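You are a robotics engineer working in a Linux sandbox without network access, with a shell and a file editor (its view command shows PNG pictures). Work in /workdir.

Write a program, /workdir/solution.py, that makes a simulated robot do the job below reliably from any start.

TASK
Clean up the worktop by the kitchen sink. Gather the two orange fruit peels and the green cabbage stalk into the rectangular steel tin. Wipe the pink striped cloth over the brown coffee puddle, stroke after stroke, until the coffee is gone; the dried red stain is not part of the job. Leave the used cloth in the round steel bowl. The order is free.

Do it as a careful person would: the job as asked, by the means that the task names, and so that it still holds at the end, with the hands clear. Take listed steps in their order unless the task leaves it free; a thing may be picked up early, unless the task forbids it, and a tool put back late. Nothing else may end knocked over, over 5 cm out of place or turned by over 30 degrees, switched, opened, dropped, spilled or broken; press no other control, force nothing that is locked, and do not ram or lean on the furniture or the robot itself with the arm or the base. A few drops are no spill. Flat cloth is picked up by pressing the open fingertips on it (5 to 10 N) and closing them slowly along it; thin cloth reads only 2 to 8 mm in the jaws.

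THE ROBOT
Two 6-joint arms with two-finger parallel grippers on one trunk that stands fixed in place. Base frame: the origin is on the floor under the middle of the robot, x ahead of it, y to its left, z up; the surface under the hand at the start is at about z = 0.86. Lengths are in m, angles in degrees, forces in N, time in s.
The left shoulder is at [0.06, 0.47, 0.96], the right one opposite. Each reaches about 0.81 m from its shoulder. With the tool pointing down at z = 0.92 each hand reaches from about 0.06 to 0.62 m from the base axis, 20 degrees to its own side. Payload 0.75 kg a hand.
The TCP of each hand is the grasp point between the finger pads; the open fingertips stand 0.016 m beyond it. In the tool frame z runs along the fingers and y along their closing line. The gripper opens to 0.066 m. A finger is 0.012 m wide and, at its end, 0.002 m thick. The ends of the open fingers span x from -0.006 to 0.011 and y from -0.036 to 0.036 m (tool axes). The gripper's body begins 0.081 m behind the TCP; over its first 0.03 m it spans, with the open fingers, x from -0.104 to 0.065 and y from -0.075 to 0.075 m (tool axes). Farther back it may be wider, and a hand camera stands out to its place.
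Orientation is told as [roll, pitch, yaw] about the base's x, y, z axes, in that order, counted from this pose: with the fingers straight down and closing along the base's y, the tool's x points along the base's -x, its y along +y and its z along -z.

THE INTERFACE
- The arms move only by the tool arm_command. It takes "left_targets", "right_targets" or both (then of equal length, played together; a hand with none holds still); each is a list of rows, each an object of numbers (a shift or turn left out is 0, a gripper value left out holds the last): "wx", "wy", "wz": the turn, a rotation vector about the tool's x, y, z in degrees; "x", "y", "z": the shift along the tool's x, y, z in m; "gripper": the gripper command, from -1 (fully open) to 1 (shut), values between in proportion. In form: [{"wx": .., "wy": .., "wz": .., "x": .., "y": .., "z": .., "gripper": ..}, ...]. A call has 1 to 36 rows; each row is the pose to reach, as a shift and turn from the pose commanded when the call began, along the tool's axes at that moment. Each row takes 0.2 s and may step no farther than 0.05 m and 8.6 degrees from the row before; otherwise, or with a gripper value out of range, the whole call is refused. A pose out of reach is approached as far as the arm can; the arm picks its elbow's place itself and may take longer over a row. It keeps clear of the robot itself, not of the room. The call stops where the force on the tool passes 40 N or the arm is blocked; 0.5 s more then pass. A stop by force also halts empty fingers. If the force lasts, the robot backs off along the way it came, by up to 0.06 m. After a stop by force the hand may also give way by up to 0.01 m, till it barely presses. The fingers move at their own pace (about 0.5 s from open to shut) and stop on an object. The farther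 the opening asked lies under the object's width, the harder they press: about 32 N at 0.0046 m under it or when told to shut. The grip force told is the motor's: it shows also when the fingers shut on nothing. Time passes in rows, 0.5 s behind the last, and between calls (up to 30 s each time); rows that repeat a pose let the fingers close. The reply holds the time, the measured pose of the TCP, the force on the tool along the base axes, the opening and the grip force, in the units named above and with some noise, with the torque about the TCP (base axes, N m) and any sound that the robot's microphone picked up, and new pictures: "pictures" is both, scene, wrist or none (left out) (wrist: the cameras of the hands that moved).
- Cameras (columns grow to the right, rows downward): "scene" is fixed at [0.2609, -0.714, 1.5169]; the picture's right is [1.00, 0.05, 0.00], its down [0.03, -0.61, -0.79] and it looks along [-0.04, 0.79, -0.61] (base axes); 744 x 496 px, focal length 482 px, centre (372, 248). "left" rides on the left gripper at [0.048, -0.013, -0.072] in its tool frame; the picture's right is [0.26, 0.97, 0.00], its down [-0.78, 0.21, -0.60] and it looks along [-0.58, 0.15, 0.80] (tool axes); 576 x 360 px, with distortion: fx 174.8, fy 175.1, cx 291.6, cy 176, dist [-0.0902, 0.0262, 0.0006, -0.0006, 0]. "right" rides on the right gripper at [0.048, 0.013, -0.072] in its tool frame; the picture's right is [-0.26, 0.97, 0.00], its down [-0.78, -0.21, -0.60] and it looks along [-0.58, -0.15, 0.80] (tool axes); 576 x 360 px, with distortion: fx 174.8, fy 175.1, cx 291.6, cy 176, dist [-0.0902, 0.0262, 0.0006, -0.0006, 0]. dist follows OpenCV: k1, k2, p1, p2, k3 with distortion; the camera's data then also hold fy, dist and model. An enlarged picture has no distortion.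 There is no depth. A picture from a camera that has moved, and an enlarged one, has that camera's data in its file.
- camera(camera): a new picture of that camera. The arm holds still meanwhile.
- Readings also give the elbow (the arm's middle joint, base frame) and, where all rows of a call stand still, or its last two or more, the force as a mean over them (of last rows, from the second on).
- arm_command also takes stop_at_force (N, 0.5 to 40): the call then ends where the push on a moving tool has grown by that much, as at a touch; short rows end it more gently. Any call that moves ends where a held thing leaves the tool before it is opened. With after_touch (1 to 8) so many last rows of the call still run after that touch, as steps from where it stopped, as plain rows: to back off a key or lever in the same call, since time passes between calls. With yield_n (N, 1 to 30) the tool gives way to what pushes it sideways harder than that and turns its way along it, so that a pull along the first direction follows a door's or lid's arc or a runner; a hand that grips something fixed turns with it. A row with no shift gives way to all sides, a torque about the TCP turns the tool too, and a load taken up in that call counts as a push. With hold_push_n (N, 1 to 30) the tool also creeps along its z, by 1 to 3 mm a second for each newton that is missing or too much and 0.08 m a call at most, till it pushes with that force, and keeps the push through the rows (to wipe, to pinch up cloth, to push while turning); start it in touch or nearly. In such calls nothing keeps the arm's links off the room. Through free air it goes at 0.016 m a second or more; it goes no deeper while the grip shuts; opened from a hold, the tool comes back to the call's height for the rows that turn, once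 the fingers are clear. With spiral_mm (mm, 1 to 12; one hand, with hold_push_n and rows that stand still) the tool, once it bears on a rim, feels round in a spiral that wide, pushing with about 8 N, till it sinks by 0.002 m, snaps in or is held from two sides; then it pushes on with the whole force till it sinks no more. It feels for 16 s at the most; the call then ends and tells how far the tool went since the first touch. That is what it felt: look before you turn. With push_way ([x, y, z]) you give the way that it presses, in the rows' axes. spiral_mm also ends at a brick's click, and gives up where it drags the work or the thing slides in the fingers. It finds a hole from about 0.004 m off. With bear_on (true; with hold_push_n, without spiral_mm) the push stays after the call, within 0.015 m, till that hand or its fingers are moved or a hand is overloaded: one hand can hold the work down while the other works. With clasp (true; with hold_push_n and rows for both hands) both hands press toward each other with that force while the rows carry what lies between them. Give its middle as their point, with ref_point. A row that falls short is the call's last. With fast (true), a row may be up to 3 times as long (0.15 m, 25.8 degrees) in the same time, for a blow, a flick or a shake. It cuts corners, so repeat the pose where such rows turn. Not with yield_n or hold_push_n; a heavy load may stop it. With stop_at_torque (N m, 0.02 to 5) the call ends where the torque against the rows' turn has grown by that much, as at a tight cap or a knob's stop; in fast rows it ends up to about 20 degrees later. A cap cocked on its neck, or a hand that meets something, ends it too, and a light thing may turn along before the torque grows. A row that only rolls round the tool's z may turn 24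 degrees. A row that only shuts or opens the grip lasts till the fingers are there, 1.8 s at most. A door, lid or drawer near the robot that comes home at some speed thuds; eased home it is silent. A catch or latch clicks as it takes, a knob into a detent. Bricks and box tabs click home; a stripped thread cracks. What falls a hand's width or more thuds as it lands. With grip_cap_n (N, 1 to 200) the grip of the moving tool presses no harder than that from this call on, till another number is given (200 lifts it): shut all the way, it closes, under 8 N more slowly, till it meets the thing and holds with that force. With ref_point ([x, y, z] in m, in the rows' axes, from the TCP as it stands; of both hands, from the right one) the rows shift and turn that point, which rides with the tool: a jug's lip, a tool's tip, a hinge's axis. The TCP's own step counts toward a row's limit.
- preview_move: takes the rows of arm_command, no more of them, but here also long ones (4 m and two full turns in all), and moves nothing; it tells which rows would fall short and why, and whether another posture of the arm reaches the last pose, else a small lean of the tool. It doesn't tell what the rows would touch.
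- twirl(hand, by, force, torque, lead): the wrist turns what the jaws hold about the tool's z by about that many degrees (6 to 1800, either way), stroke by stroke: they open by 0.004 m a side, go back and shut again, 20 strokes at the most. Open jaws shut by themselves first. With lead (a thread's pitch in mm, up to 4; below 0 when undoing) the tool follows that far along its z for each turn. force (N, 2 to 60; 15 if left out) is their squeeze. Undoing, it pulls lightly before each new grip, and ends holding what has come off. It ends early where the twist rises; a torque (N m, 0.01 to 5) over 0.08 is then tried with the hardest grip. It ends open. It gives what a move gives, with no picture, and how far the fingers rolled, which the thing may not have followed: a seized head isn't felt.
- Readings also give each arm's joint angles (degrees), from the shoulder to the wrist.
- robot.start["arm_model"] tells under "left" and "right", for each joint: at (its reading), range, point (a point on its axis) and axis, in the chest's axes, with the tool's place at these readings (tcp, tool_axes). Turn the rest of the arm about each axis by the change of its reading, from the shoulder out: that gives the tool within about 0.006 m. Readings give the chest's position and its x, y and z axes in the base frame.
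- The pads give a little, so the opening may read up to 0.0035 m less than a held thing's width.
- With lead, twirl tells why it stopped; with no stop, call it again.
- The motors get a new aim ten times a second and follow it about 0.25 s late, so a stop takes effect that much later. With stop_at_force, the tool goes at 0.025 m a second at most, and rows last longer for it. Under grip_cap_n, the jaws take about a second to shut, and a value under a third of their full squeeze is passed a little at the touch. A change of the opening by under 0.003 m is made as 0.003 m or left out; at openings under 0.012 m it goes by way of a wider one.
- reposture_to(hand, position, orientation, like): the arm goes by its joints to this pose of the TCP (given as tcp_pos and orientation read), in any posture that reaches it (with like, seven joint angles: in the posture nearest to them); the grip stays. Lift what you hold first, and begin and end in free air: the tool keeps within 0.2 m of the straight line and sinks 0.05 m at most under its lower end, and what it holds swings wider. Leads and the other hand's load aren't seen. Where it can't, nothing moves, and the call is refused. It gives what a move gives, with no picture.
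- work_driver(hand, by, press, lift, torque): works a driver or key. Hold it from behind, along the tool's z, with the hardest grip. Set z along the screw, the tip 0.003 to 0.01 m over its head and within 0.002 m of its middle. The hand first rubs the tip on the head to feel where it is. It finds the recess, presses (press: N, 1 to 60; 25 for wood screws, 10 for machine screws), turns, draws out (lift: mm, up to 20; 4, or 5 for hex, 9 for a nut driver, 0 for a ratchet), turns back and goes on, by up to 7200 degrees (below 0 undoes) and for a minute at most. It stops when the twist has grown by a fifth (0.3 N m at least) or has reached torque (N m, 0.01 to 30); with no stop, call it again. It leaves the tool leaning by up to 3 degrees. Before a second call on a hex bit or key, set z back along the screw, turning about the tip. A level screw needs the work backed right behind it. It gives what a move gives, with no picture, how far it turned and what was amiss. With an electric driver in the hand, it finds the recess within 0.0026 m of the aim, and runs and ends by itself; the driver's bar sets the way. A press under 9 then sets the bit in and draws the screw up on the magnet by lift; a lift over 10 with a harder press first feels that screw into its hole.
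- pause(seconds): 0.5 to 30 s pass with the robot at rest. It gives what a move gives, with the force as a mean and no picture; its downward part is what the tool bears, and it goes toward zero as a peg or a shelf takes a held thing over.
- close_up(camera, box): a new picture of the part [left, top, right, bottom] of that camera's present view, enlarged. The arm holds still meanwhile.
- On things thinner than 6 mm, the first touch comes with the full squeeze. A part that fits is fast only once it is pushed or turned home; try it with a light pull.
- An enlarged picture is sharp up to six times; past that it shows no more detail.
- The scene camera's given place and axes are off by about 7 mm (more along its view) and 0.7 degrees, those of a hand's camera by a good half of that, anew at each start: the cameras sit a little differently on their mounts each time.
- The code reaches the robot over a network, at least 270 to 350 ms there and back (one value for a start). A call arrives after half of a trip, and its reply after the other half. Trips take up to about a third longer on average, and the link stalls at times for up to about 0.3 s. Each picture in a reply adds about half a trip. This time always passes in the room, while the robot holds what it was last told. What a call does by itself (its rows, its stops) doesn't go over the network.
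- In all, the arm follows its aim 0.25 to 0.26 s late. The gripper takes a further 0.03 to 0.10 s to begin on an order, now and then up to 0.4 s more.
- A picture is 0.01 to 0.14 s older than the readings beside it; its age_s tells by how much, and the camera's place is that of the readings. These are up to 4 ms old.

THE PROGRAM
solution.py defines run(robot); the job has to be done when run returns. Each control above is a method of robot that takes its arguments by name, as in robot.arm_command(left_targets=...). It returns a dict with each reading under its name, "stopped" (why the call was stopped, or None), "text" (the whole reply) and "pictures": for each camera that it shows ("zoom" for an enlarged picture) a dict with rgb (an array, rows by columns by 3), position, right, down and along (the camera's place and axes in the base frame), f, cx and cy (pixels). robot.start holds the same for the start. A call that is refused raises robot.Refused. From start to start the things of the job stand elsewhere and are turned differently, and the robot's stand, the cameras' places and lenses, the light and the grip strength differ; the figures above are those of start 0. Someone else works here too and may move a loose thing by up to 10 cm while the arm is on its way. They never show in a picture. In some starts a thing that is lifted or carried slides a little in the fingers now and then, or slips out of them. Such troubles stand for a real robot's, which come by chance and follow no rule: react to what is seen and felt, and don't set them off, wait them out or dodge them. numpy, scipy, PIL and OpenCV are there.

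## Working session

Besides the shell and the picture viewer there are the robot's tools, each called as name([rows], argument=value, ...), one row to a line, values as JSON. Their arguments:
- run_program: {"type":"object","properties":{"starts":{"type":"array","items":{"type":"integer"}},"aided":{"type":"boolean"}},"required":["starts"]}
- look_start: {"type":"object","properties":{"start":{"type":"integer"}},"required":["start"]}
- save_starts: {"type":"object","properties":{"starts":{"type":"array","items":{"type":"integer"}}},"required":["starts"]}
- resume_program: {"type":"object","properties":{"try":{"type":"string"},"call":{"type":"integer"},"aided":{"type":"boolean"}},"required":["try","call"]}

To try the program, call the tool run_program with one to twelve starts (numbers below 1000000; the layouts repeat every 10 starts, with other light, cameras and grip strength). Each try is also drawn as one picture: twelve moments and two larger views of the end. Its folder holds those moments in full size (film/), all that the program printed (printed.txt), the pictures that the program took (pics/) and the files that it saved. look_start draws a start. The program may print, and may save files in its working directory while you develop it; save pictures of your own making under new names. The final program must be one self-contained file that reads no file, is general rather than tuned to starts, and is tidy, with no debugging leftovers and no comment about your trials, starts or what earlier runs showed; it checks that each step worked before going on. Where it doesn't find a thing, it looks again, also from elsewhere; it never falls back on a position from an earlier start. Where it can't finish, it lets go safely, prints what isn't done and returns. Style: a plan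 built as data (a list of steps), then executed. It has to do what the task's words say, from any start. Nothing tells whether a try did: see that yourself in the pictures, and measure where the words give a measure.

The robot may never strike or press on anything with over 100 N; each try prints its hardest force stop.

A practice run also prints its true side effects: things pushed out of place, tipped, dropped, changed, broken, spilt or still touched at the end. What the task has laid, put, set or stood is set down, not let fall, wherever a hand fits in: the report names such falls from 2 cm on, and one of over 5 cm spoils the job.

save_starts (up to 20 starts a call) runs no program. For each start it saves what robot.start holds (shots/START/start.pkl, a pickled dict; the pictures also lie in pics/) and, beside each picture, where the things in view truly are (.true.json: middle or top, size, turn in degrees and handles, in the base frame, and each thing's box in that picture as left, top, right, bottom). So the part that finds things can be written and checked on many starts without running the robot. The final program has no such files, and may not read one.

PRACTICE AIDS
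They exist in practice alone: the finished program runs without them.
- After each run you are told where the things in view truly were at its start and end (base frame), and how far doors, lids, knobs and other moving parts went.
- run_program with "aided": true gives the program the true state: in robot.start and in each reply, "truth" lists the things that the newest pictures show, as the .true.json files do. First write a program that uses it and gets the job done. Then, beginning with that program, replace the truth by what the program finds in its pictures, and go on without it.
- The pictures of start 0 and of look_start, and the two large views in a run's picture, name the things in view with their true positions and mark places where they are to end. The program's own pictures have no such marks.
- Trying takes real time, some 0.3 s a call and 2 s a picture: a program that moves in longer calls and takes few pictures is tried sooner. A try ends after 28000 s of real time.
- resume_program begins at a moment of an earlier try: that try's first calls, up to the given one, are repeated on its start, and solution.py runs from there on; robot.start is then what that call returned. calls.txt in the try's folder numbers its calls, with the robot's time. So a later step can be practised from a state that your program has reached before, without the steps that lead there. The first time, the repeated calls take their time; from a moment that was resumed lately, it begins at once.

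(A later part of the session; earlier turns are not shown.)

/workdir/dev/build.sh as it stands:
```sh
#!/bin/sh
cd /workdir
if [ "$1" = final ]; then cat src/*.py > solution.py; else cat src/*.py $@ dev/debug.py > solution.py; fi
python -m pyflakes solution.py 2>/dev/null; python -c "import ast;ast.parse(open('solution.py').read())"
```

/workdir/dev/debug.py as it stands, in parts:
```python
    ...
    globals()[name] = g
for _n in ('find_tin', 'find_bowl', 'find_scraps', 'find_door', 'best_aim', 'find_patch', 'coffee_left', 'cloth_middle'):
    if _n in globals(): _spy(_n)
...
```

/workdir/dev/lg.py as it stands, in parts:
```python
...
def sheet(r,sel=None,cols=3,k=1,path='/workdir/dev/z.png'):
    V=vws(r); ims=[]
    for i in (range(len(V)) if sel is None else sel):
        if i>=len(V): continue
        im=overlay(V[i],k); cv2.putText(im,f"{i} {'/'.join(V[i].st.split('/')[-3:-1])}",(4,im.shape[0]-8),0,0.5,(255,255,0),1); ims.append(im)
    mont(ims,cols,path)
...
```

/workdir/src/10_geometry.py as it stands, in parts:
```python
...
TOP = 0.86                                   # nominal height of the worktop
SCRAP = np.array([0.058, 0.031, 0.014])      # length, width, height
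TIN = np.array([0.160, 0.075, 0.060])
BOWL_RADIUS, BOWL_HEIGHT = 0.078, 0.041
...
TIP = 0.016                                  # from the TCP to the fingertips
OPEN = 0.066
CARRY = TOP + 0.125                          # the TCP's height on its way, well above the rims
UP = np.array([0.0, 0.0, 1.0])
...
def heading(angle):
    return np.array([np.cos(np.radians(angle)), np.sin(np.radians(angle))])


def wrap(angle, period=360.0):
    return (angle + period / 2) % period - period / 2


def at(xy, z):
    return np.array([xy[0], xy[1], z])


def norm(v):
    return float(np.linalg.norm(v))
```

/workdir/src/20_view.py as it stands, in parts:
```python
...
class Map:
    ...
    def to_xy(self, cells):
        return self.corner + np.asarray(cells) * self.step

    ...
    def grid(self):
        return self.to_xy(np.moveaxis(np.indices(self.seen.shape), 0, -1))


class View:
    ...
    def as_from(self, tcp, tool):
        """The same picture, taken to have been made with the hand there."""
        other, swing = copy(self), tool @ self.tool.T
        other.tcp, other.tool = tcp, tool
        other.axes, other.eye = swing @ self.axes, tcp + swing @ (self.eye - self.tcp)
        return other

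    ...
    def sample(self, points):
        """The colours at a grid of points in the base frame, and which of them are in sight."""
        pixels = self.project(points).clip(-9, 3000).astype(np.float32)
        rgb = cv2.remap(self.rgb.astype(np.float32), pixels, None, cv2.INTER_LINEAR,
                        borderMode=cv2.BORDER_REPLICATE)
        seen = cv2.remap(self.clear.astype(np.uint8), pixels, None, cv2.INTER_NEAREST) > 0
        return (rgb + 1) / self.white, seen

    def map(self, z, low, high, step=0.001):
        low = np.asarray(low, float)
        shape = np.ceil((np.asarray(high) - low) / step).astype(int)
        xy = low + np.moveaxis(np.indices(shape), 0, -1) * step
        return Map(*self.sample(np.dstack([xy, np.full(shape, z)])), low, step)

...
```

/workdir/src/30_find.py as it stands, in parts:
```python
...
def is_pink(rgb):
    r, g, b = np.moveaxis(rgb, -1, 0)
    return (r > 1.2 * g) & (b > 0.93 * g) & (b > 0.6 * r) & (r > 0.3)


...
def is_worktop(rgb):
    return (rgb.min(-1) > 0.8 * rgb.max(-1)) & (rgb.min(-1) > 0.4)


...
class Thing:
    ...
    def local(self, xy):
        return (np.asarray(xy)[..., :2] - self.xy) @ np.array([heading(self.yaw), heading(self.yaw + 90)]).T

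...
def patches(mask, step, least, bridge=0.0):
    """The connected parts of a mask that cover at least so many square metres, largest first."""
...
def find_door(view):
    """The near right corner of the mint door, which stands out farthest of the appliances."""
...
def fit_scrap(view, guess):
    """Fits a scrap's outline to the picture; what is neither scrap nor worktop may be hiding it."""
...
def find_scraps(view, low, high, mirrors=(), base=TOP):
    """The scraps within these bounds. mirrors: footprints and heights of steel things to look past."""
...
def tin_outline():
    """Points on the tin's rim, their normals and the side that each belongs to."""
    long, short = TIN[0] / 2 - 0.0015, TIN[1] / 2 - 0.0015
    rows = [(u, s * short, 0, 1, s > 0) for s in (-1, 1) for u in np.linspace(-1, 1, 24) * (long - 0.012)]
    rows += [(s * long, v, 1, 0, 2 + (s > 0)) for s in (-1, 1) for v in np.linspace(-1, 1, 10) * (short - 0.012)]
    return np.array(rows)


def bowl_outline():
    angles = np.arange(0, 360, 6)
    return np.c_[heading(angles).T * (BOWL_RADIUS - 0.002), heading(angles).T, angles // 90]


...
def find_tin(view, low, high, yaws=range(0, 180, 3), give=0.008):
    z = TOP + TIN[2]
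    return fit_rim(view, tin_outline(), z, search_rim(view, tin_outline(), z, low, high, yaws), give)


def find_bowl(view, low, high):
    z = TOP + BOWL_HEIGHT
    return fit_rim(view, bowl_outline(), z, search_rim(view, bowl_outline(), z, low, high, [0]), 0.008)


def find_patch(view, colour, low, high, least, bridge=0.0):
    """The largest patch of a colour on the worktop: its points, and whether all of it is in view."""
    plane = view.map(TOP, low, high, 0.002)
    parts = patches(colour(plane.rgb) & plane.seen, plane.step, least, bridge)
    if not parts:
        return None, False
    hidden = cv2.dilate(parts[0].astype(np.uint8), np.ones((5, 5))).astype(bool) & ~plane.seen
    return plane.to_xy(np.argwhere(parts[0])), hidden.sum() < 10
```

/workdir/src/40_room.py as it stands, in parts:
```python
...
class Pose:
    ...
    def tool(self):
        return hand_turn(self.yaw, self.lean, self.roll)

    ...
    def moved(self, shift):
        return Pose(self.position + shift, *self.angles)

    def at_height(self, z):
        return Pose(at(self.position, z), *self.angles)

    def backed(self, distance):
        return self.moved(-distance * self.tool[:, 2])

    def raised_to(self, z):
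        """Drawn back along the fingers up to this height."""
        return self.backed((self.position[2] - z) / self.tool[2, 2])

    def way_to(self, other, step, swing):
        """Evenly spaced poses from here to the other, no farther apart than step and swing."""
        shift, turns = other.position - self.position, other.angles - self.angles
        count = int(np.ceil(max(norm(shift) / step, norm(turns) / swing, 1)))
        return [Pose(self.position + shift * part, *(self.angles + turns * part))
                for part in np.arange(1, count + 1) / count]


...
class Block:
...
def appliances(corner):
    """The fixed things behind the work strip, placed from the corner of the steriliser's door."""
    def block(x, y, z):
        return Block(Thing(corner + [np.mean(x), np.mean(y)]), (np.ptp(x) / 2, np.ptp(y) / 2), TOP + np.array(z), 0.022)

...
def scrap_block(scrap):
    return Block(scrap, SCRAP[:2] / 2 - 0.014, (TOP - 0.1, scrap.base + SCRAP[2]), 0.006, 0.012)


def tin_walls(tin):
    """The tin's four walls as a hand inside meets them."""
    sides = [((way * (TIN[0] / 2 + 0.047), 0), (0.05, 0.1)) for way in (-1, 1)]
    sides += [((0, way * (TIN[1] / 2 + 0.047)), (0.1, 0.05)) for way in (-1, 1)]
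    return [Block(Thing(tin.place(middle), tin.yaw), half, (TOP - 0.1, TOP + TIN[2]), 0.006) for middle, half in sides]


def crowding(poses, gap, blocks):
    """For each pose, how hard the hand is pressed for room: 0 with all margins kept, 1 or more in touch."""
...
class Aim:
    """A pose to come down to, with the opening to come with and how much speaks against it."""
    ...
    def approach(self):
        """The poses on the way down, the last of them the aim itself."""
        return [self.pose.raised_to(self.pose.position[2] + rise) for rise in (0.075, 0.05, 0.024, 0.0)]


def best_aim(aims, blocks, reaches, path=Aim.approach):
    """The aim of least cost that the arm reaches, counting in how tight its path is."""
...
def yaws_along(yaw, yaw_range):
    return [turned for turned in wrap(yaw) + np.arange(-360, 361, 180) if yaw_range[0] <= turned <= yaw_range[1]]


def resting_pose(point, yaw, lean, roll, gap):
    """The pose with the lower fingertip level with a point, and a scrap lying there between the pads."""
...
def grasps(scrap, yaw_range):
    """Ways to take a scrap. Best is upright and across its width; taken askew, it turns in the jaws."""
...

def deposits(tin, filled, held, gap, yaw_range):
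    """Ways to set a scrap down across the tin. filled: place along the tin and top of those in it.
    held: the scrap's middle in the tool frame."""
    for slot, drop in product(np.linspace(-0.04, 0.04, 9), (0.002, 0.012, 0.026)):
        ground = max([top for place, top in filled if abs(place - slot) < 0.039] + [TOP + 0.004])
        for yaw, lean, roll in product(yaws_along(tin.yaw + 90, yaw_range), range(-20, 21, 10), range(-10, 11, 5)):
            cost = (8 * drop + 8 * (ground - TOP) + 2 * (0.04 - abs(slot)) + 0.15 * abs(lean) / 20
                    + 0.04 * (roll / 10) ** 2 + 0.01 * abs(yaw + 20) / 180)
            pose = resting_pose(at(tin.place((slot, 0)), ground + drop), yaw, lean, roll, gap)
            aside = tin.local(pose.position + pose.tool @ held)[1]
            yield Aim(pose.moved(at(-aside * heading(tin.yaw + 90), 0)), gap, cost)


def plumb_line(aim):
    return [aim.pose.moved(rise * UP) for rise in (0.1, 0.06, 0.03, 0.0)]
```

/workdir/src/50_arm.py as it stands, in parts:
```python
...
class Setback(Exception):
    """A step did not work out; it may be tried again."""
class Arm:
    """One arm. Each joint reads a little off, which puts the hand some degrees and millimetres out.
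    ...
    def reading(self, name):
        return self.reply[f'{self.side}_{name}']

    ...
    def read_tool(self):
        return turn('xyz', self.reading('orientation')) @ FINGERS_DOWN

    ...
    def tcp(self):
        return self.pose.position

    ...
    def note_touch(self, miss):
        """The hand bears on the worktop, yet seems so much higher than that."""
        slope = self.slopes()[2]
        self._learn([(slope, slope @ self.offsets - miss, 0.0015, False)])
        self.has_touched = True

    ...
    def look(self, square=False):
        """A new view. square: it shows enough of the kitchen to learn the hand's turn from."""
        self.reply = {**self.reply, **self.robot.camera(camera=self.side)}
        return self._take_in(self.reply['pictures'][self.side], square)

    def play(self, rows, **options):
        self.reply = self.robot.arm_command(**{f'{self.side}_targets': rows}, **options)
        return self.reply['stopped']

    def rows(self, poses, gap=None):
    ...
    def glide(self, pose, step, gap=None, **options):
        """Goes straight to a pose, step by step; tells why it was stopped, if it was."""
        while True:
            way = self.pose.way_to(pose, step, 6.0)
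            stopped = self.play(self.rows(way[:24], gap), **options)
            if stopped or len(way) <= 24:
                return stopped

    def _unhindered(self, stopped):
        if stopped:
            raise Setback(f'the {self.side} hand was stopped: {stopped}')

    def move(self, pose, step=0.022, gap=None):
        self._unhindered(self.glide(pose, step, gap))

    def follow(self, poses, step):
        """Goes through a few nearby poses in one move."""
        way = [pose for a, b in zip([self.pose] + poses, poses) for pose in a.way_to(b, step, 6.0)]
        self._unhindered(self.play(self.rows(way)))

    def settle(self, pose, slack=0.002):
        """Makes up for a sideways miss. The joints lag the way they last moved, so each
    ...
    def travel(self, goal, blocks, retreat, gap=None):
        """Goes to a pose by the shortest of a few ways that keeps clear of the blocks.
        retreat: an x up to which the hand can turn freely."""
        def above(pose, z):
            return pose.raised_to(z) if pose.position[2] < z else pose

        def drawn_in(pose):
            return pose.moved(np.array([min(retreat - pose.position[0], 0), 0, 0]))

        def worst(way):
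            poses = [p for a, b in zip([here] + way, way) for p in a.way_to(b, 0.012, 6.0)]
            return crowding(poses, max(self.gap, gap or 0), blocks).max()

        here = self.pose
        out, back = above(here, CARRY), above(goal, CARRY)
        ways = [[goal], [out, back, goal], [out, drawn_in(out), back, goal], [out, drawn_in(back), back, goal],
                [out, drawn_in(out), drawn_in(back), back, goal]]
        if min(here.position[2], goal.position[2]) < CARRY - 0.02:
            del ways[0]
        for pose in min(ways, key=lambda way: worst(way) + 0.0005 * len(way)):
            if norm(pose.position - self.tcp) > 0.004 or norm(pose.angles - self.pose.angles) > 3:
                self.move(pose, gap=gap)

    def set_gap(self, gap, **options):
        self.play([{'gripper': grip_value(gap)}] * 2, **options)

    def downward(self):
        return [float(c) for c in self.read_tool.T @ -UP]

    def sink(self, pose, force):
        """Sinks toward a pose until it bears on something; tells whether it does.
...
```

View /workdir/start0/pics/000_scene.png

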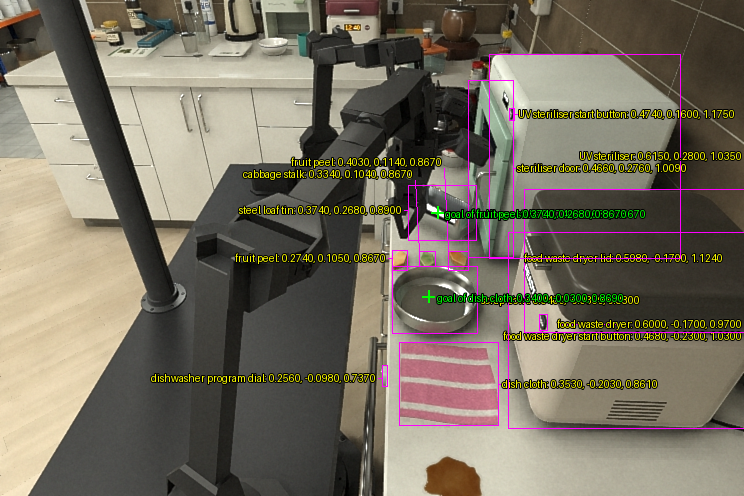

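```bash
cd /workdir && python - <<'E'
import re
p='src/50_arm.py'; s=open(p).read()
s=s.replace("worst(way) + 0.0005 * len(way)","worst(way) + 0.01 * len(way)")
s=s.replace('''    def follow(self, poses, step):
        """Goes through a few nearby poses in one move."""
        way = [pose for a, b in zip([self.pose] + poses, poses) for pose in a.way_to(b, step, 6.0)]
        self._unhindered(self.play(self.rows(way)))
''','''    def follow(self, poses, step, **options):
        """Goes through a few nearby poses in one move."""
        way = [pose for a, b in zip([self.pose] + poses, poses) for pose in a.way_to(b, step, 6.0)]
        for first in range(0, len(way), 36):
            self._unhindered(self.play(self.rows(way[first:first + 36]), **options))
''')
s=s.replace("Goes through a few nearby poses in one move.","Goes through several poses without a halt.")
s=s.replace('''    def downward(self):
        return [float(c) for c in self.read_tool.T @ -UP]

''','')
open(p,'w').write(s)

p='src/30_find.py'; s=open(p).read()
i=s.index('def find_patch')
s=s[:i]+'''def find_patch(view, colour, low, high, least, bridge=0.0):
    """The points of the largest patch of a colour on the worktop, and how much of its border is out of sight."""
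    plane = view.map(TOP, low, high, 0.002)
    parts = patches(colour(plane.rgb) & plane.seen, plane.step, least, bridge)
    if not parts:
        return None, 1.0
    part = np.pad(parts[0], 2)
    border = cv2.dilate(part.astype(np.uint8), np.ones((5, 5))).astype(bool) & ~part
    return plane.to_xy(np.argwhere(parts[0])), 1 - np.pad(plane.seen, 2)[border].mean()


def find_cloth(view, low, high):
    return find_patch(view, is_pink, low, high, 0.002, bridge=0.024)


def find_coffee(view, low, high):
    return find_patch(view, is_coffee, low, high, 0.0008)


def coffee_film(view, low, high):
    """The points within these bounds that are still tinted brown; None if too little is in sight."""
    plane = view.map(TOP, low - 0.04, high + 0.04, 0.002)
    r, g, b = np.moveaxis(np.log(plane.rgb), -1, 0)
    bare = plane.seen & (is_worktop(plane.rgb) | (b < g)) & (r > -1.4)
    bare &= cv2.dilate(is_pink(cv2.blur(plane.rgb, (3, 3))).astype(np.uint8), np.ones((7, 7))) == 0
    inside = np.all((plane.grid() > low) & (plane.grid() < high), -1)
    if bare[inside].mean() < 0.9:
        return None
    weight = cv2.GaussianBlur(bare.astype(np.float32), (0, 0), 3) + 1e-6
    tint = cv2.GaussianBlur((((r + g) / 2 - b) * bare).astype(np.float32), (0, 0), 3) / weight
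    tinted = inside & bare & (tint > np.median(tint[bare & ~inside]) + 0.022)
    return plane.to_xy(np.argwhere(sum(patches(tinted, plane.step, 1.5e-4), np.zeros(tinted.shape))))
'''
open(p,'w').write(s)

p='src/40_room.py'; s=open(p).read()
i=s.index('def deposits'); j=s.index('def plumb_line')
s=s[:i]+'''def deposits(tin, filled, held, gap, yaw_range):
    """Ways to set a scrap down in the tin, with the jaws closing along it.
    filled: the two ends along the tin and the top of each scrap in it. held: the scrap's middle in the tool frame."""
    for slot, drop in product(np.linspace(-0.04, 0.04, 17), (0.002, 0.012)):
        ground = max([top for near, far, top in filled if near < slot + gap / 2 and far > slot - gap / 2] + [TOP + 0.004])
        for yaw, lean, roll in product(yaws_along(tin.yaw + 90, yaw_range), range(-20, 21, 10), range(-10, 11, 5)):
            cost = (16 * drop + 8 * (ground - TOP) + 4 * (0.04 - abs(slot)) + 0.15 * abs(lean) / 20
                    + 0.04 * (roll / 10) ** 2 + 0.01 * abs(yaw + 20) / 180)
            pose = resting_pose(at(tin.place((slot, 0)), ground + drop), yaw, lean, roll, gap)
            aside = tin.local(pose.position + pose.tool @ held)[1]
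            yield Aim(pose.moved(at(-aside * heading(tin.yaw + 90), 0)), gap, cost)


def cloth_poses(xy, z, gap):
    """Ways to hold the hand over a spot for the cloth. Best is upright, with the jaws closing across the strip."""
    for yaw, roll in product((-90, -75, -105), (0, 8, 16, 24)):
        yield Aim(Pose(at(xy, z), yaw, 0, roll), gap, 0.02 * abs(yaw + 90) / 15 + 0.1 * (roll / 8) ** 2)


'''+s[j:]
open(p,'w').write(s)
E
python - <<'E'
import sys; sys.path.insert(0,'/workdir/dev')
from load import *
for r in (10,-10): print(r, Pose(np.zeros(3),-90,0,r).tool.round(2).tolist())
E
cat > src/60_job.py <<'E'
# ---------------------------------------------------------------- the job

class Job:
    """What is known of the worktop, and the steps that work on it."""

    def __init__(self, robot):
        self.left, self.right = Arm(robot, 'left'), Arm(robot, 'right')
        self.corner = None          # of the steriliser's door
        self.tin = self.bowl = None
        self.scraps = []            # those last seen outside the tin
        self.filled = []            # the ends along the tin and the top of those in it
        self.taken = None           # the scrap in the left hand as it lay, and the hand's pose then
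        self.puddle = None          # the bounds of the coffee

    # ---- getting about

    def rims(self):
        return [block(thing) for block, thing in ((tin_block, self.tin), (bowl_block, self.bowl)) if thing]

    def travel(self, arm, pose, gap=None):
        arm.travel(pose, appliances(self.corner) + self.rims(), self.corner[0] - 0.16, gap)

    def lookout(self, arm, y):
        """A pose high over the front of the worktop, from which the hand sees the whole strip."""
        return Pose(np.array([self.corner[0] - 0.19, y, TOP + 0.25]), -15.0 * arm.sign, -12.0)

    def look_from(self, arm, offset):
        """A view from the lookout that lies so far left of the door's corner."""
        self.travel(arm, self.lookout(arm, self.corner[1] + offset), OPEN)
        return arm.look(square=True)

    def strip(self, y, reach, inset=0.0):
        """Bounds of the free strip of worktop around y."""
        return np.array([self.corner[0] - 0.22 + inset, y - reach]), np.array([self.corner[0] + 0.01 - inset, y + reach])

    def withdraw(self):
        """Lifts both hands out of what they were doing, the way they came."""
        for arm in (self.left, self.right):
            here = arm.pose
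            if here.position[2] < CARRY - 0.02:
                in_tin = self.tin and np.all(np.abs(self.tin.local(here.position)) < TIN[:2] / 2)
                arm.glide(here.at_height(CARRY) if in_tin else here.raised_to(CARRY), 0.01)

    def find_appliances(self):
        self.right.move(Pose(np.array([0.24, -0.35, TOP + 0.26]), 15.0, -15.0))
        for y, lean in ((0.1, -15), (0.02, -15), (0.18, -15), (0.1, -28)):
            self.left.move(Pose(np.array([0.24, y, TOP + 0.26]), -15.0, lean))
            self.corner = find_door(self.left.look(square=True))
            if self.corner is not None:
                return
        raise Setback('the appliances were not seen')

    # ---- the scraps

    def note_tin(self, tin):
        """Takes in a new sight of the tin, keeping to the end that was counted as its front."""
        known = self.tin or tin
        self.tin = replace(tin, yaw=known.yaw + wrap(tin.yaw - known.yaw, 180))

    def note_things(self, view):
        """Notes the tin, the bowl and the scraps that a view from a lookout shows."""
        y = view.eye[1]
        tin = find_tin(view, *self.strip(y + 0.05, 0.22, 0.03))
        if tin.score > 0.33:
            self.note_tin(tin)
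        bowl = find_bowl(view, *self.strip(y - 0.1, 0.2, 0.05))
        if bowl.score > 0.3:
            self.bowl = bowl
        mirrors = [(self.tin.place(tin_outline()[:, :2] * 1.08), TIN[2])] if self.tin else []
        mirrors += [(self.bowl.place(bowl_outline()[:, :2] * 1.04), BOWL_HEIGHT)] if self.bowl else []
        self.scraps = find_scraps(view, *self.strip(y, 0.25), mirrors)

    def find_vessels(self):
        for offset in (-0.12, 0.1, 0.22, -0.2, 0.0):
            self.note_things(self.look_from(self.left, offset))
            if self.tin and self.bowl and offset > 0:
                return
        if not self.tin:
            raise Setback('the tin was not seen')

    def scraps_in_sight(self):
        """Looks along the strip until it sees scraps outside the tin."""
        for offset in (0.02, 0.15, -0.12, 0.28):
            self.note_things(self.look_from(self.left, offset))
            if self.scraps:
                break
        return self.scraps

    def choose_grasp(self):
        """A scrap that the hand has room for, and how to take it. Those in front go first, which makes room."""
        choices = []
        for scrap in sorted(self.scraps, key=lambda scrap: scrap.xy[0]):
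            loose = self.rims() + [scrap_block(other) for other in self.scraps if other is not scrap]
            aim = best_aim(grasps(scrap, self.left.yaw_range), appliances(self.corner) + loose, self.left.reaches)
            if aim and self.has_room(aim):
                choices.append((scrap, aim))
                if aim.cost + aim.tight < 0.2:
                    break
        if not choices:
            raise Setback('the hand has no room at any scrap')
        return min(choices, key=lambda choice: choice[1].cost + choice[1].tight)

    def has_room(self, aim):
        return crowding(aim.approach(), aim.gap, appliances(self.corner)).max() < 0.7

    def come_down_on(self, scrap, aim):
        """Brings the fingers close above the aim, following the scrap by eye. Tells where the scrap lies."""
        arm = self.left
        self.travel(arm, aim.approach()[0], aim.gap)
        for slack, then in ((0.025, aim.approach), (0.012, None)):
            found = [s for s in find_scraps(arm.look(), scrap.xy - 0.05, scrap.xy + 0.05)
                     if s.kind == scrap.kind and norm(s.xy - scrap.xy) < slack and abs(wrap(s.yaw - scrap.yaw, 180)) < 25]
            if not found:
                raise Setback('the scrap is no longer where it was')
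            seen = max(found, key=lambda s: s.score)
            aim.pose = aim.pose.moved(at(seen.xy - scrap.xy, 0))
            scrap = seen
            if not self.has_room(aim):
                raise Setback('the scrap lies in a tighter place than it seemed')
            if then:
                arm.follow(then()[1:3], 0.01)
        arm.settle(aim.approach()[2])
        return scrap

    def pick(self, scrap, aim):
        arm = self.left
        scrap = self.come_down_on(scrap, aim)
        touched = arm.sink(aim.pose.backed(-0.02), 5.0)
        miss = arm.tcp[2] - aim.pose.position[2]
        if miss > (0.009 if arm.has_touched else 0.016):
            raise Setback('the fingers did not come down as far as they should')
        arm.set_gap(0.0, grip_cap_n=5.0)
        if not 0.015 < arm.gap < aim.gap - 0.002:
            arm.set_gap(aim.gap)
            raise Setback('the fingers did not close on the scrap')
        if touched:
            arm.note_touch(miss)
        self.taken = replace(scrap, yaw=arm.pose.yaw if arm.gap < SCRAP[1] + 0.004 else scrap.yaw), arm.pose
        arm.move(arm.pose.backed(0.025), 0.01)
        arm.move(arm.pose.raised_to(CARRY), 0.015)

    def scrap_in_hand(self, view):
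        """The middle of the held scrap in the tool frame."""
        scrap, pose = self.taken
        seen = fit_scrap(view.as_from(pose.position, pose.tool), scrap)
        if self.left.gap < 0.012:
            raise Setback('the scrap is no longer in the hand')
        return pose.tool.T @ (at((seen if seen.score > 0.3 else scrap).xy, TOP + SCRAP[2] / 2) - pose.position)

    def tin_again(self, view):
        """Finds the tin anew; tells how far it lies from where it was thought to be."""
        known = self.tin
        tin = find_tin(view, known.xy - 0.02, known.xy + 0.02, known.yaw + np.arange(-9, 10, 3), 0.004)
        if tin.score < 0.3:
            tin = max(tin, find_tin(view, *self.strip(known.xy[1], 0.13, 0.03)), key=lambda tin: tin.score)
        if tin.score < 0.24:
            raise Setback('the tin was not seen')
        self.note_tin(tin)
        return norm(tin.xy - known.xy) + 0.001 * abs(self.tin.yaw - known.yaw)

    def deposit(self):
        arm = self.left
        width, held = arm.gap, self.scrap_in_hand(arm.look())
        gap = min(width + 0.009, OPEN)
        aim = best_aim(deposits(self.tin, self.filled, held, gap, arm.yaw_range),
                       appliances(self.corner) + tin_walls(self.tin), arm.reaches, plumb_line)
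        if not aim or crowding(plumb_line(aim), gap, appliances(self.corner)).max() > 0.7:
            raise Setback('the hand has no room over the tin')
        low = max(TOP + TIN[2] + TIP + 0.024, aim.pose.position[2] + 0.02)
        self.travel(arm, aim.pose.at_height(TOP + 0.17))
        for slack in (0.02, 0.01):
            before = self.tin
            if self.tin_again(arm.look()) > slack:
                raise Setback('the tin is no longer where it was')
            aim.pose = replace(aim.pose, position=at(self.tin.place(before.local(aim.pose.position)), aim.pose.position[2]),
                               yaw=aim.pose.yaw + self.tin.yaw - before.yaw)
            if slack > 0.015:
                arm.move(aim.pose.at_height(low), 0.012)
        arm.settle(aim.pose.at_height(low))
        arm.sink(aim.pose, 8.0)
        if arm.tcp[2] - aim.pose.position[2] > 0.016:
            raise Setback('the scrap did not go down into the tin')
        middle = arm.tcp + arm.pose.tool @ held
        arm.set_gap(gap)
        self.taken = None
        place = self.tin.local(middle)[0]
        self.filled.append((place - width / 2, place + width / 2, middle[2] + SCRAP[2] / 2 - 0.003))
        arm.move(arm.pose.at_height(CARRY + 0.01), 0.01)

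    def gather_scrap(self):
        """Takes one scrap to the tin; tells whether there was one."""
        if not (self.taken and self.left.gap > 0.012):
            self.taken = None
            if not self.scraps_in_sight():
                return False
            self.pick(*self.choose_grasp())
        self.deposit()
        return True

    def gather_the_rest(self):
        """Makes sure that no scrap is left outside the tin."""
        for _ in range(3):
            if not self.gather_scrap():
                return
        raise Setback('there are still scraps outside the tin')

    def park_left(self):
        self.travel(self.left, self.lookout(self.left, self.corner[1] + 0.28))

    # ---- the cloth

    def search(self, find, what, offsets):
        """The points of a patch on the worktop, from the first lookout that sees it whole, else from the best."""
        sights = []
        for offset in offsets:
            view = self.look_from(self.right, offset)
            sights.append(find(view, *self.strip(view.eye[1], 0.3)))
            if sights[-1][1] < 0.04:
                break
        points, _ = min(sights, key=lambda sight: sight[1])
        if points is None:
            raise Setback(f'{what} was not seen')
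        return points

    def find_puddle(self):
        points = self.search(find_coffee, 'the coffee', (-0.47, -0.35, -0.58, -0.25))
        self.puddle = points.min(0), points.max(0)

    def holds_cloth(self):
        return 0.001 < self.right.gap < 0.02 and self.right.reading('grasp_force') > 2

    def cloth_aim(self, xy, z, gap):
        aim = best_aim(cloth_poses(xy, z, gap), appliances(self.corner), self.right.reaches, plumb_line)
        if not aim or aim.tight > 0.7:
            raise Setback('the hand has no room there')
        return aim.pose

    def pinch_cloth(self):
        """Pinches the cloth up by its middle, unless the hand has it already."""
        arm = self.right
        if self.holds_cloth():
            return
        cloth = self.search(find_cloth, 'the cloth', (-0.32, -0.42, -0.22, -0.55, -0.12))
        pose = self.cloth_aim(cloth.mean(0), TOP + TIP + 0.002, OPEN)
        self.travel(arm, pose.at_height(TOP + 0.15), OPEN)
        arm.move(pose.at_height(TOP + 0.055), 0.015)
        view = arm.look()
        seen, _ = find_cloth(view, cloth.min(0) - 0.05, cloth.max(0) + 0.05)
        expected = cloth[view.sample(np.c_[cloth, np.full(len(cloth), TOP)][None])[1][0]]
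        if seen is None or norm(seen.mean(0) - expected.mean(0)) > 0.02:
            raise Setback('the cloth is no longer where it was')
        arm.settle(pose.at_height(TOP + 0.05), 0.005)
        arm.sink(pose.moved(-0.02 * UP), 8.0)
        closing = [-1.0] * 6 + list(np.linspace(-1, 1, 16)) + [1.0] * 3
        arm.play([{'gripper': float(value)} for value in closing], hold_push_n=7.0)
        if not self.holds_cloth():
            arm.set_gap(OPEN)
            raise Setback('the fingers did not catch the cloth')

    def stroke(self, low, high, count):
        """Draws the cloth to and fro along the strip, over these bounds."""
        arm = self.right
        middle, reach = (low + high) / 2, (high - low) / 2
        ends = [middle[1] + reach[1] + 0.065, middle[1] - reach[1] - 0.065]
        if arm.tcp[2] > TOP + 0.04:
            pose = self.cloth_aim((middle[0], ends[0]), TOP + TIP + 0.002, 0.0)
            self.travel(arm, pose.at_height(TOP + 0.15))
            arm.move(pose.at_height(TOP + 0.05), 0.012)
            arm.sink(pose.moved(-0.02 * UP), 8.0)
        lanes = middle[0] + max(reach[0] - 0.012, 0.008) * np.array([0, -1, 1])
        lanes = np.minimum(lanes, self.corner[0] - 0.08)
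        for first in range(0, count, 2):
            here, lane = arm.pose, lanes[first // 2 % 3]
            arm.follow([replace(here, position=np.array([lane, y, here.position[2]])) for y in ends + ends[:1]],
                       0.018, hold_push_n=5.0)
            if not self.holds_cloth():
                raise Setback('the cloth slipped out of the fingers')

    def look_aside(self, y):
        """A view from beside the line of the hanging cloth, which hides what is straight ahead."""
        self.travel(self.right, Pose(np.array([self.corner[0] - 0.135, y, TOP + 0.2]), 0.0, -5.0))
        return self.right.look()

    def wipe(self):
        """Wipes, looks at the spot, and goes on wiping while any film of coffee shows."""
        (low, high), count = self.puddle, 12
        for _ in range(4):
            self.pinch_cloth()
            self.stroke(low, high, count)
            for aside in (0.17, 0.22, -0.15):
                film = coffee_film(self.look_aside((low[1] + high[1]) / 2 + aside), self.puddle[0] - 0.015, self.puddle[1] + 0.015)
                if film is not None:
                    break
            else:
                raise Setback('the wiped spot could not be seen')
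            if not len(film):
                return
            low, high, count = film.min(0), film.max(0), 6
        raise Setback('some coffee is still there')

    def find_bowl_aside(self):
        near = self.bowl.xy[1] if self.bowl else self.corner[1] - 0.15
        for aside in (-0.16, -0.24, -0.1, 0.14):
            bowl = find_bowl(self.look_aside(near + aside), *self.strip(near, 0.13, 0.05))
            if bowl.score > 0.3:
                self.bowl = bowl
                return
        raise Setback('the bowl was not seen')

    def lay_cloth(self):
        """Lowers the cloth into the bowl and checks that it lies there."""
        arm = self.right
        self.pinch_cloth()
        self.find_bowl_aside()
        pose = self.cloth_aim(self.bowl.xy, TOP + TIP + 0.022, 0.04)
        self.travel(arm, pose.at_height(TOP + 0.17))
        find_bowl(arm.look(), *self.strip(self.bowl.xy[1], 0.13, 0.05))
        arm.move(pose.at_height(TOP + 0.12), 0.01)
        find_bowl(arm.look(), *self.strip(self.bowl.xy[1], 0.13, 0.05))
        arm.sink(pose, 10.0)
        arm.set_gap(0.04)
        arm.move(arm.pose.at_height(TOP + 0.17), 0.01)
        arm.look()
        view = self.look_from(arm, self.bowl.xy[1] - self.corner[1])
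        find_cloth(view, *self.strip(view.eye[1], 0.3))

    def park_right(self):
        self.travel(self.right, self.lookout(self.right, self.corner[1] - 0.4))


E
cat > src/90_run.py <<'E'
@dataclass
class Step:
    name: str
    action: callable
    tries: int = 3


PLAN = [
    Step('find the appliances', Job.find_appliances, 1),
    Step('find the tin and the bowl', Job.find_vessels, 2),
    Step('gather the first scrap', Job.gather_scrap, 4),
    Step('gather the second scrap', Job.gather_scrap, 4),
    Step('gather the third scrap', Job.gather_scrap, 4),
    Step('check that no scrap is left', Job.gather_the_rest, 2),
    Step('take the left hand away', Job.park_left),
    Step('find the coffee', Job.find_puddle),
    Step('wipe the coffee up', Job.wipe),
    Step('lay the cloth in the bowl', Job.lay_cloth),
    Step('take the right hand away', Job.park_right),
]


def run(robot):
    job = Job(robot)
    for step in PLAN:
        for _ in range(step.tries):
            try:
                step.action(job)
                break
            except Setback as setback:
                print(f'{step.name}: {setback}')
                job.withdraw()
        else:
            print('Not done:', step.name)
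            return
E
sed -i "s/'find_patch', 'coffee_left', 'cloth_middle'/'find_patch', 'coffee_film', 'fit_scrap_'/" dev/debug.py
cat > dev/only_cloth.py <<'E'

PLAN = [PLAN[0]] + PLAN[6:]
E
dev/build.sh dev/only_cloth.py
```

```text
10 [[-0.0, 0.98, 0.17], [1.0, 0.0, 0.0], [0.0, 0.17, -0.98]]
-10 [[-0.0, 0.98, -0.17], [1.0, 0.0, -0.0], [0.0, -0.17, -0.98]]
```

run_program(starts=[4], aided=true)

```text
start 4: the program ran to its end; ended at 109 s after 36 calls; force stops 0; side effects: none; picture: runs/010_start4/film.png
truly, at the start (base frame, m): fruit peel middle [0.27, 0.118, 0.867], turned -103.0 degrees; steel loaf tin middle [0.351, 0.287, 0.89], turned 119.0 degrees; cabbage stalk middle [0.334, 0.104, 0.867], turned -90.0 degrees; fruit peel middle [0.42, 0.122, 0.867], turned -114.0 degrees; dish cloth middle [0.353, -0.203, 0.861], its own corners [[0.279, -0.123, 0.861], [0.274, -0.272, 0.862], [0.424, -0.28, 0.861], [0.428, -0.13, 0.862]], 100% lying open; scrap bowl middle [0.337, -0.038, 0.88], turned 179.0 degrees; UV steriliser start button middle [0.473, 0.16, 1.175], slid to -0.0 (shut 0.0, open 0.002); food waste dryer start button middle [0.468, -0.23, 1.03], slid to -0.0 (shut 0.0, open 0.002); steriliser door middle [0.466, 0.276, 1.009], turned to 0.0 degrees (shut 0.0, open 100.0); food waste dryer lid middle [0.598, -0.17, 1.124], turned to -0.0 degrees (shut 0.0, open 95.0); food waste dryer middle [0.6, -0.17, 0.97], turned -90.0 degrees; dishwasher program dial middle [0.256, -0.098, 0.737], turned to 0.0 degrees (shut 0.0, open 240.0); UV steriliser middle [0.615, 0.28, 1.035], turned -90.0 degrees
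truly, at the end (base frame, m): fruit peel middle [0.27, 0.118, 0.867], turned -103.0 degrees; steel loaf tin middle [0.351, 0.287, 0.89], turned 119.0 degrees; cabbage stalk middle [0.334, 0.104, 0.867], turned -90.0 degrees; fruit peel middle [0.42, 0.122, 0.867], turned -114.0 degrees; dish cloth middle [0.346, -0.039, 0.88], its own corners [[0.348, 0.023, 0.867], [0.298, -0.048, 0.867], [0.341, -0.1, 0.867], [0.378, 0.0, 0.868]], 29% lying open; scrap bowl middle [0.337, -0.038, 0.88], turned 179.0 degrees; food waste dryer start button middle [0.468, -0.23, 1.03], slid to -0.0 (shut 0.0, open 0.002); steriliser door middle [0.466, 0.276, 1.009], turned to 0.0 degrees (shut 0.0, open 100.0); dial middle [0.43, 0.58, 0.908], turned to 0.0 degrees (shut 0.0, open 355.0); UV steriliser start button middle [0.473, 0.16, 1.175], slid to -0.0 (shut 0.0, open 0.002); kitchen timer middle [0.43, 0.58, 0.877], turned -90.0 degrees; food waste dryer lid middle [0.598, -0.17, 1.124], turned to -0.0 degrees (shut 0.0, open 95.0); pepper mill middle [0.55, 0.55, 0.95], turned -90.0 degrees; gas hob front left knob middle [0.365, 0.675, 0.88], turned to 0.0 degrees (shut 0.0, open 160.0); UV steriliser middle [0.615, 0.28, 1.035], turned -90.0 degrees; food waste dryer middle [0.6, -0.17, 0.97], turned -90.0 degrees
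truly, parts that move: UV steriliser start button slides from 0 (shut) to 2 (open) mm: -0 at the start, -0 to -0 on the way, -0 at the end; food waste dryer start button slides from 0 (shut) to 2 (open) mm: -0 at the start, -0 to -0 on the way, -0 at the end; steriliser door turns from 0 (shut) to 100 (open) degrees: 0 at the start, 0 to 0 on the way, 0 at the end; food waste dryer lid turns from 0 (shut) to 95 (open) degrees: -0 at the start, -0 to -0 on the way, -0 at the end; dishwasher program dial turns from 0 (shut) to 240 (open) degrees: 0 at the start, 0 to 0 on the way, 0 at the end; dishwasher start button slides from 0 (shut) to 2 (open) mm: -0 at the start, -0 to -0 on the way, -0 at the end; dial turns from 0 (shut) to 355 (open) degrees: 0 at the start, 0 to 0 on the way, 0 at the end; gas hob front left knob turns from 0 (shut) to 160 (open) degrees: 0 at the start, 0 to 0 on the way, 0 at the end
cpu 2 s
```

View /workdir/runs/010_start4/film.png

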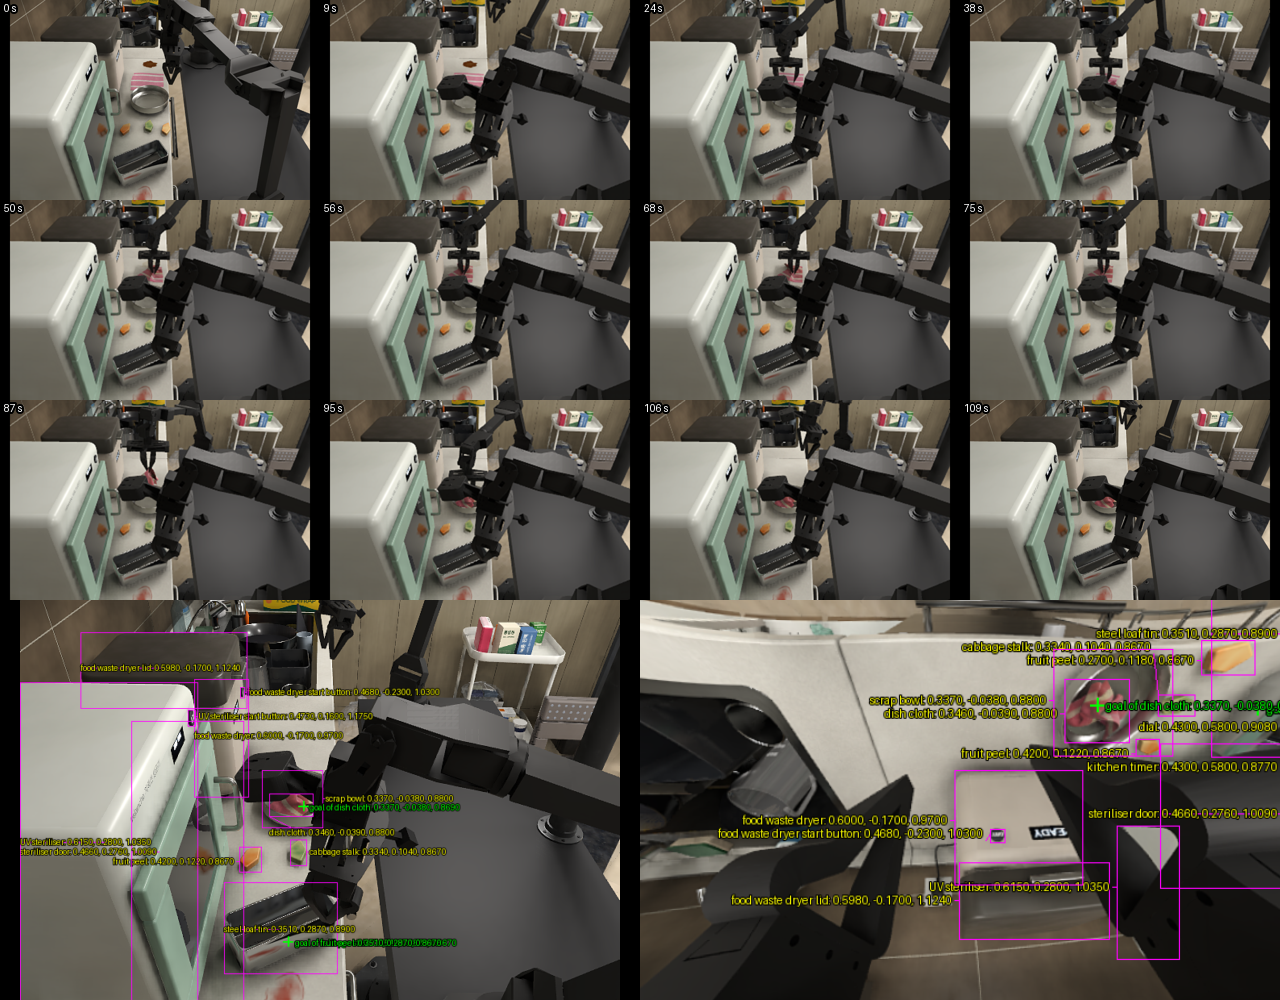

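```bash
cd /workdir && python dev/lg.py 010_start4 0 100 all; python -c "
import sys; sys.path.insert(0,'dev'); import lg; lg.sheet('010_start4',range(1,10),3)"
```

```text
1 r find_appliances (239,-350,1121) (1,-14,14) F (5,6,10) g66.0/0 
2 l find_appliances (242,97,1112) (-2,-11,-11) F (8,-19,10) g66.0/0 
3 PIC0 find_appliances TRUE p(270,118,867)-103.0 T(351,287,890)119.0 s(334,104,867)-90.0 p(420,122,867)-114.0 C(353,-203,861) B(337,-38,880)179.0
       find_door [0.467 0.116]
4 l travel/travel (280,399,1109) (-4,-9,-12) F (11,-4,6) g66.0/0 
5 r travel/travel (271,-357,1108) (1,-12,14) F (-9,-3,-8) g66.0/0 
6 PIC1 search/look_from 
       find_patch [('array', (925, 2), array([ 0.35080973, -0.36902246])), np.float64(0.0)]
7 r travel/travel (279,-201,1110) (1,-12,14) F (-6,-10,-12) g66.0/0 
8 PIC2 search/look_from 
       find_patch [('array', (5818, 2), array([ 0.35549983, -0.20019814])), np.float64(0.0)]
       best_aim (355,-200,878) -90,0,0 c0.0 t0.0
9 r travel/travel (355,-197,1015) (-1,1,-90) F (2,2,8) g66.0/0 
10 r wipe/pinch_cloth (355,-199,916) (-1,1,-91) F (2,3,7) g66.0/0 
11 PIC3 wipe/pinch_cloth 
       find_patch [('array', (4870, 2), array([ 0.35388747, -0.20109148])), np.float64(0.3162853297442799)]
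12 r pinch_cloth/sink (357,-199,878) (-1,1,-92) F (-3,-2,0) g66.0/0 row 12 (right hand): force
13 r pinch_cloth/sink (357,-198,878) (-1,2,-91) F (-3,-3,-1) g65.9/0 row 4 (right hand): force
14 r wipe/pinch_cloth (359,-195,878) (0,2,-92) F (-3,-1,13) g2.4/6 
15 r stroke/follow (351,-278,878) (0,2,-92) F (-9,-11,10) g2.3/7 
16 r stroke/follow (324,-271,877) (0,2,-92) F (-8,-10,10) g2.3/6 
17 r stroke/follow (373,-270,877) (0,2,-92) F (-10,-11,8) g2.3/6 
18 r stroke/follow (349,-270,877) (0,2,-92) F (-9,-11,10) g2.3/6 
19 r stroke/follow (324,-270,878) (0,2,-92) F (-7,-11,10) g2.3/6 
20 r stroke/follow (374,-270,877) (0,2,-92) F (-10,-11,10) g2.3/6 
21 r travel/travel (368,-267,966) (-2,0,-92) F (-1,-1,-8) g2.3/6 
22 r travel/travel (332,-201,1059) (1,-5,-2) F (0,-1,-10) g2.3/6 
23 PIC4 wipe/look_aside TRUE p(270,118,867)-103.0 T(351,287,890)119.0 s(334,104,867)-90.0 p(420,122,867)-114.0 C(333,-199,1014) B(337,-38,880)179.0
       coffee_film []
24 r travel/travel (329,-195,1068) (2,-5,-1) F (-7,-8,-10) g2.3/6 
25 PIC5 find_bowl_aside/look_aside TRUE p(270,118,867)-103.0 T(351,287,890)119.0 s(334,104,867)-90.0 p(420,122,867)-114.0 C(330,-192,1023) B(337,-38,880)179.0
       find_bowl (340,-39)-4° s0.41
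       best_aim (340,-39,898) -90,0,0 c0.0 t0.0
26 r travel/travel (339,-38,1034) (-1,1,-90) F (-15,-25,-11) g2.3/6 
27 PIC6 lay_cloth TRUE p(270,118,867)-103.0 T(351,287,890)119.0 s(334,104,867)-90.0 p(420,122,867)-114.0 C(341,-33,988) B(337,-38,880)179.0
       find_bowl (336,-40)-2° s0.39
28 r lay_cloth (340,-36,973) (-1,0,-90) F (9,16,6) g2.3/6 
29 PIC7 lay_cloth TRUE p(270,118,867)-103.0 T(351,287,890)119.0 s(334,104,867)-90.0 p(420,122,867)-114.0 C(342,-32,926) B(337,-38,880)179.0
       find_bowl (330,-41)6° s0.33
30 r lay_cloth/sink (340,-37,910) (-1,2,-91) F (2,5,7) g2.3/6 
31 r lay_cloth/set_gap (341,-38,909) (0,1,-91) F (0,0,0) g40.3/0 
32 r lay_cloth (341,-39,1016) (-2,0,-91) F (-11,-14,-10) g40.3/0 
33 PIC8 lay_cloth TRUE p(270,118,867)-103.0 T(351,287,890)119.0 s(334,104,867)-90.0 p(420,122,867)-114.0 C(346,-39,880) B(337,-38,880)179.0
34 r travel/travel (279,-38,1105) (1,-11,14) F (11,25,14) g66.0/0 
35 PIC9 lay_cloth/look_from 
       find_patch [('array', (2073, 2), array([ 0.36466908, -0.02335142])), np.float64(0.0)]
36 r travel/travel (278,-286,1114) (2,-11,15) F (7,9,9) g66.0/0 
```

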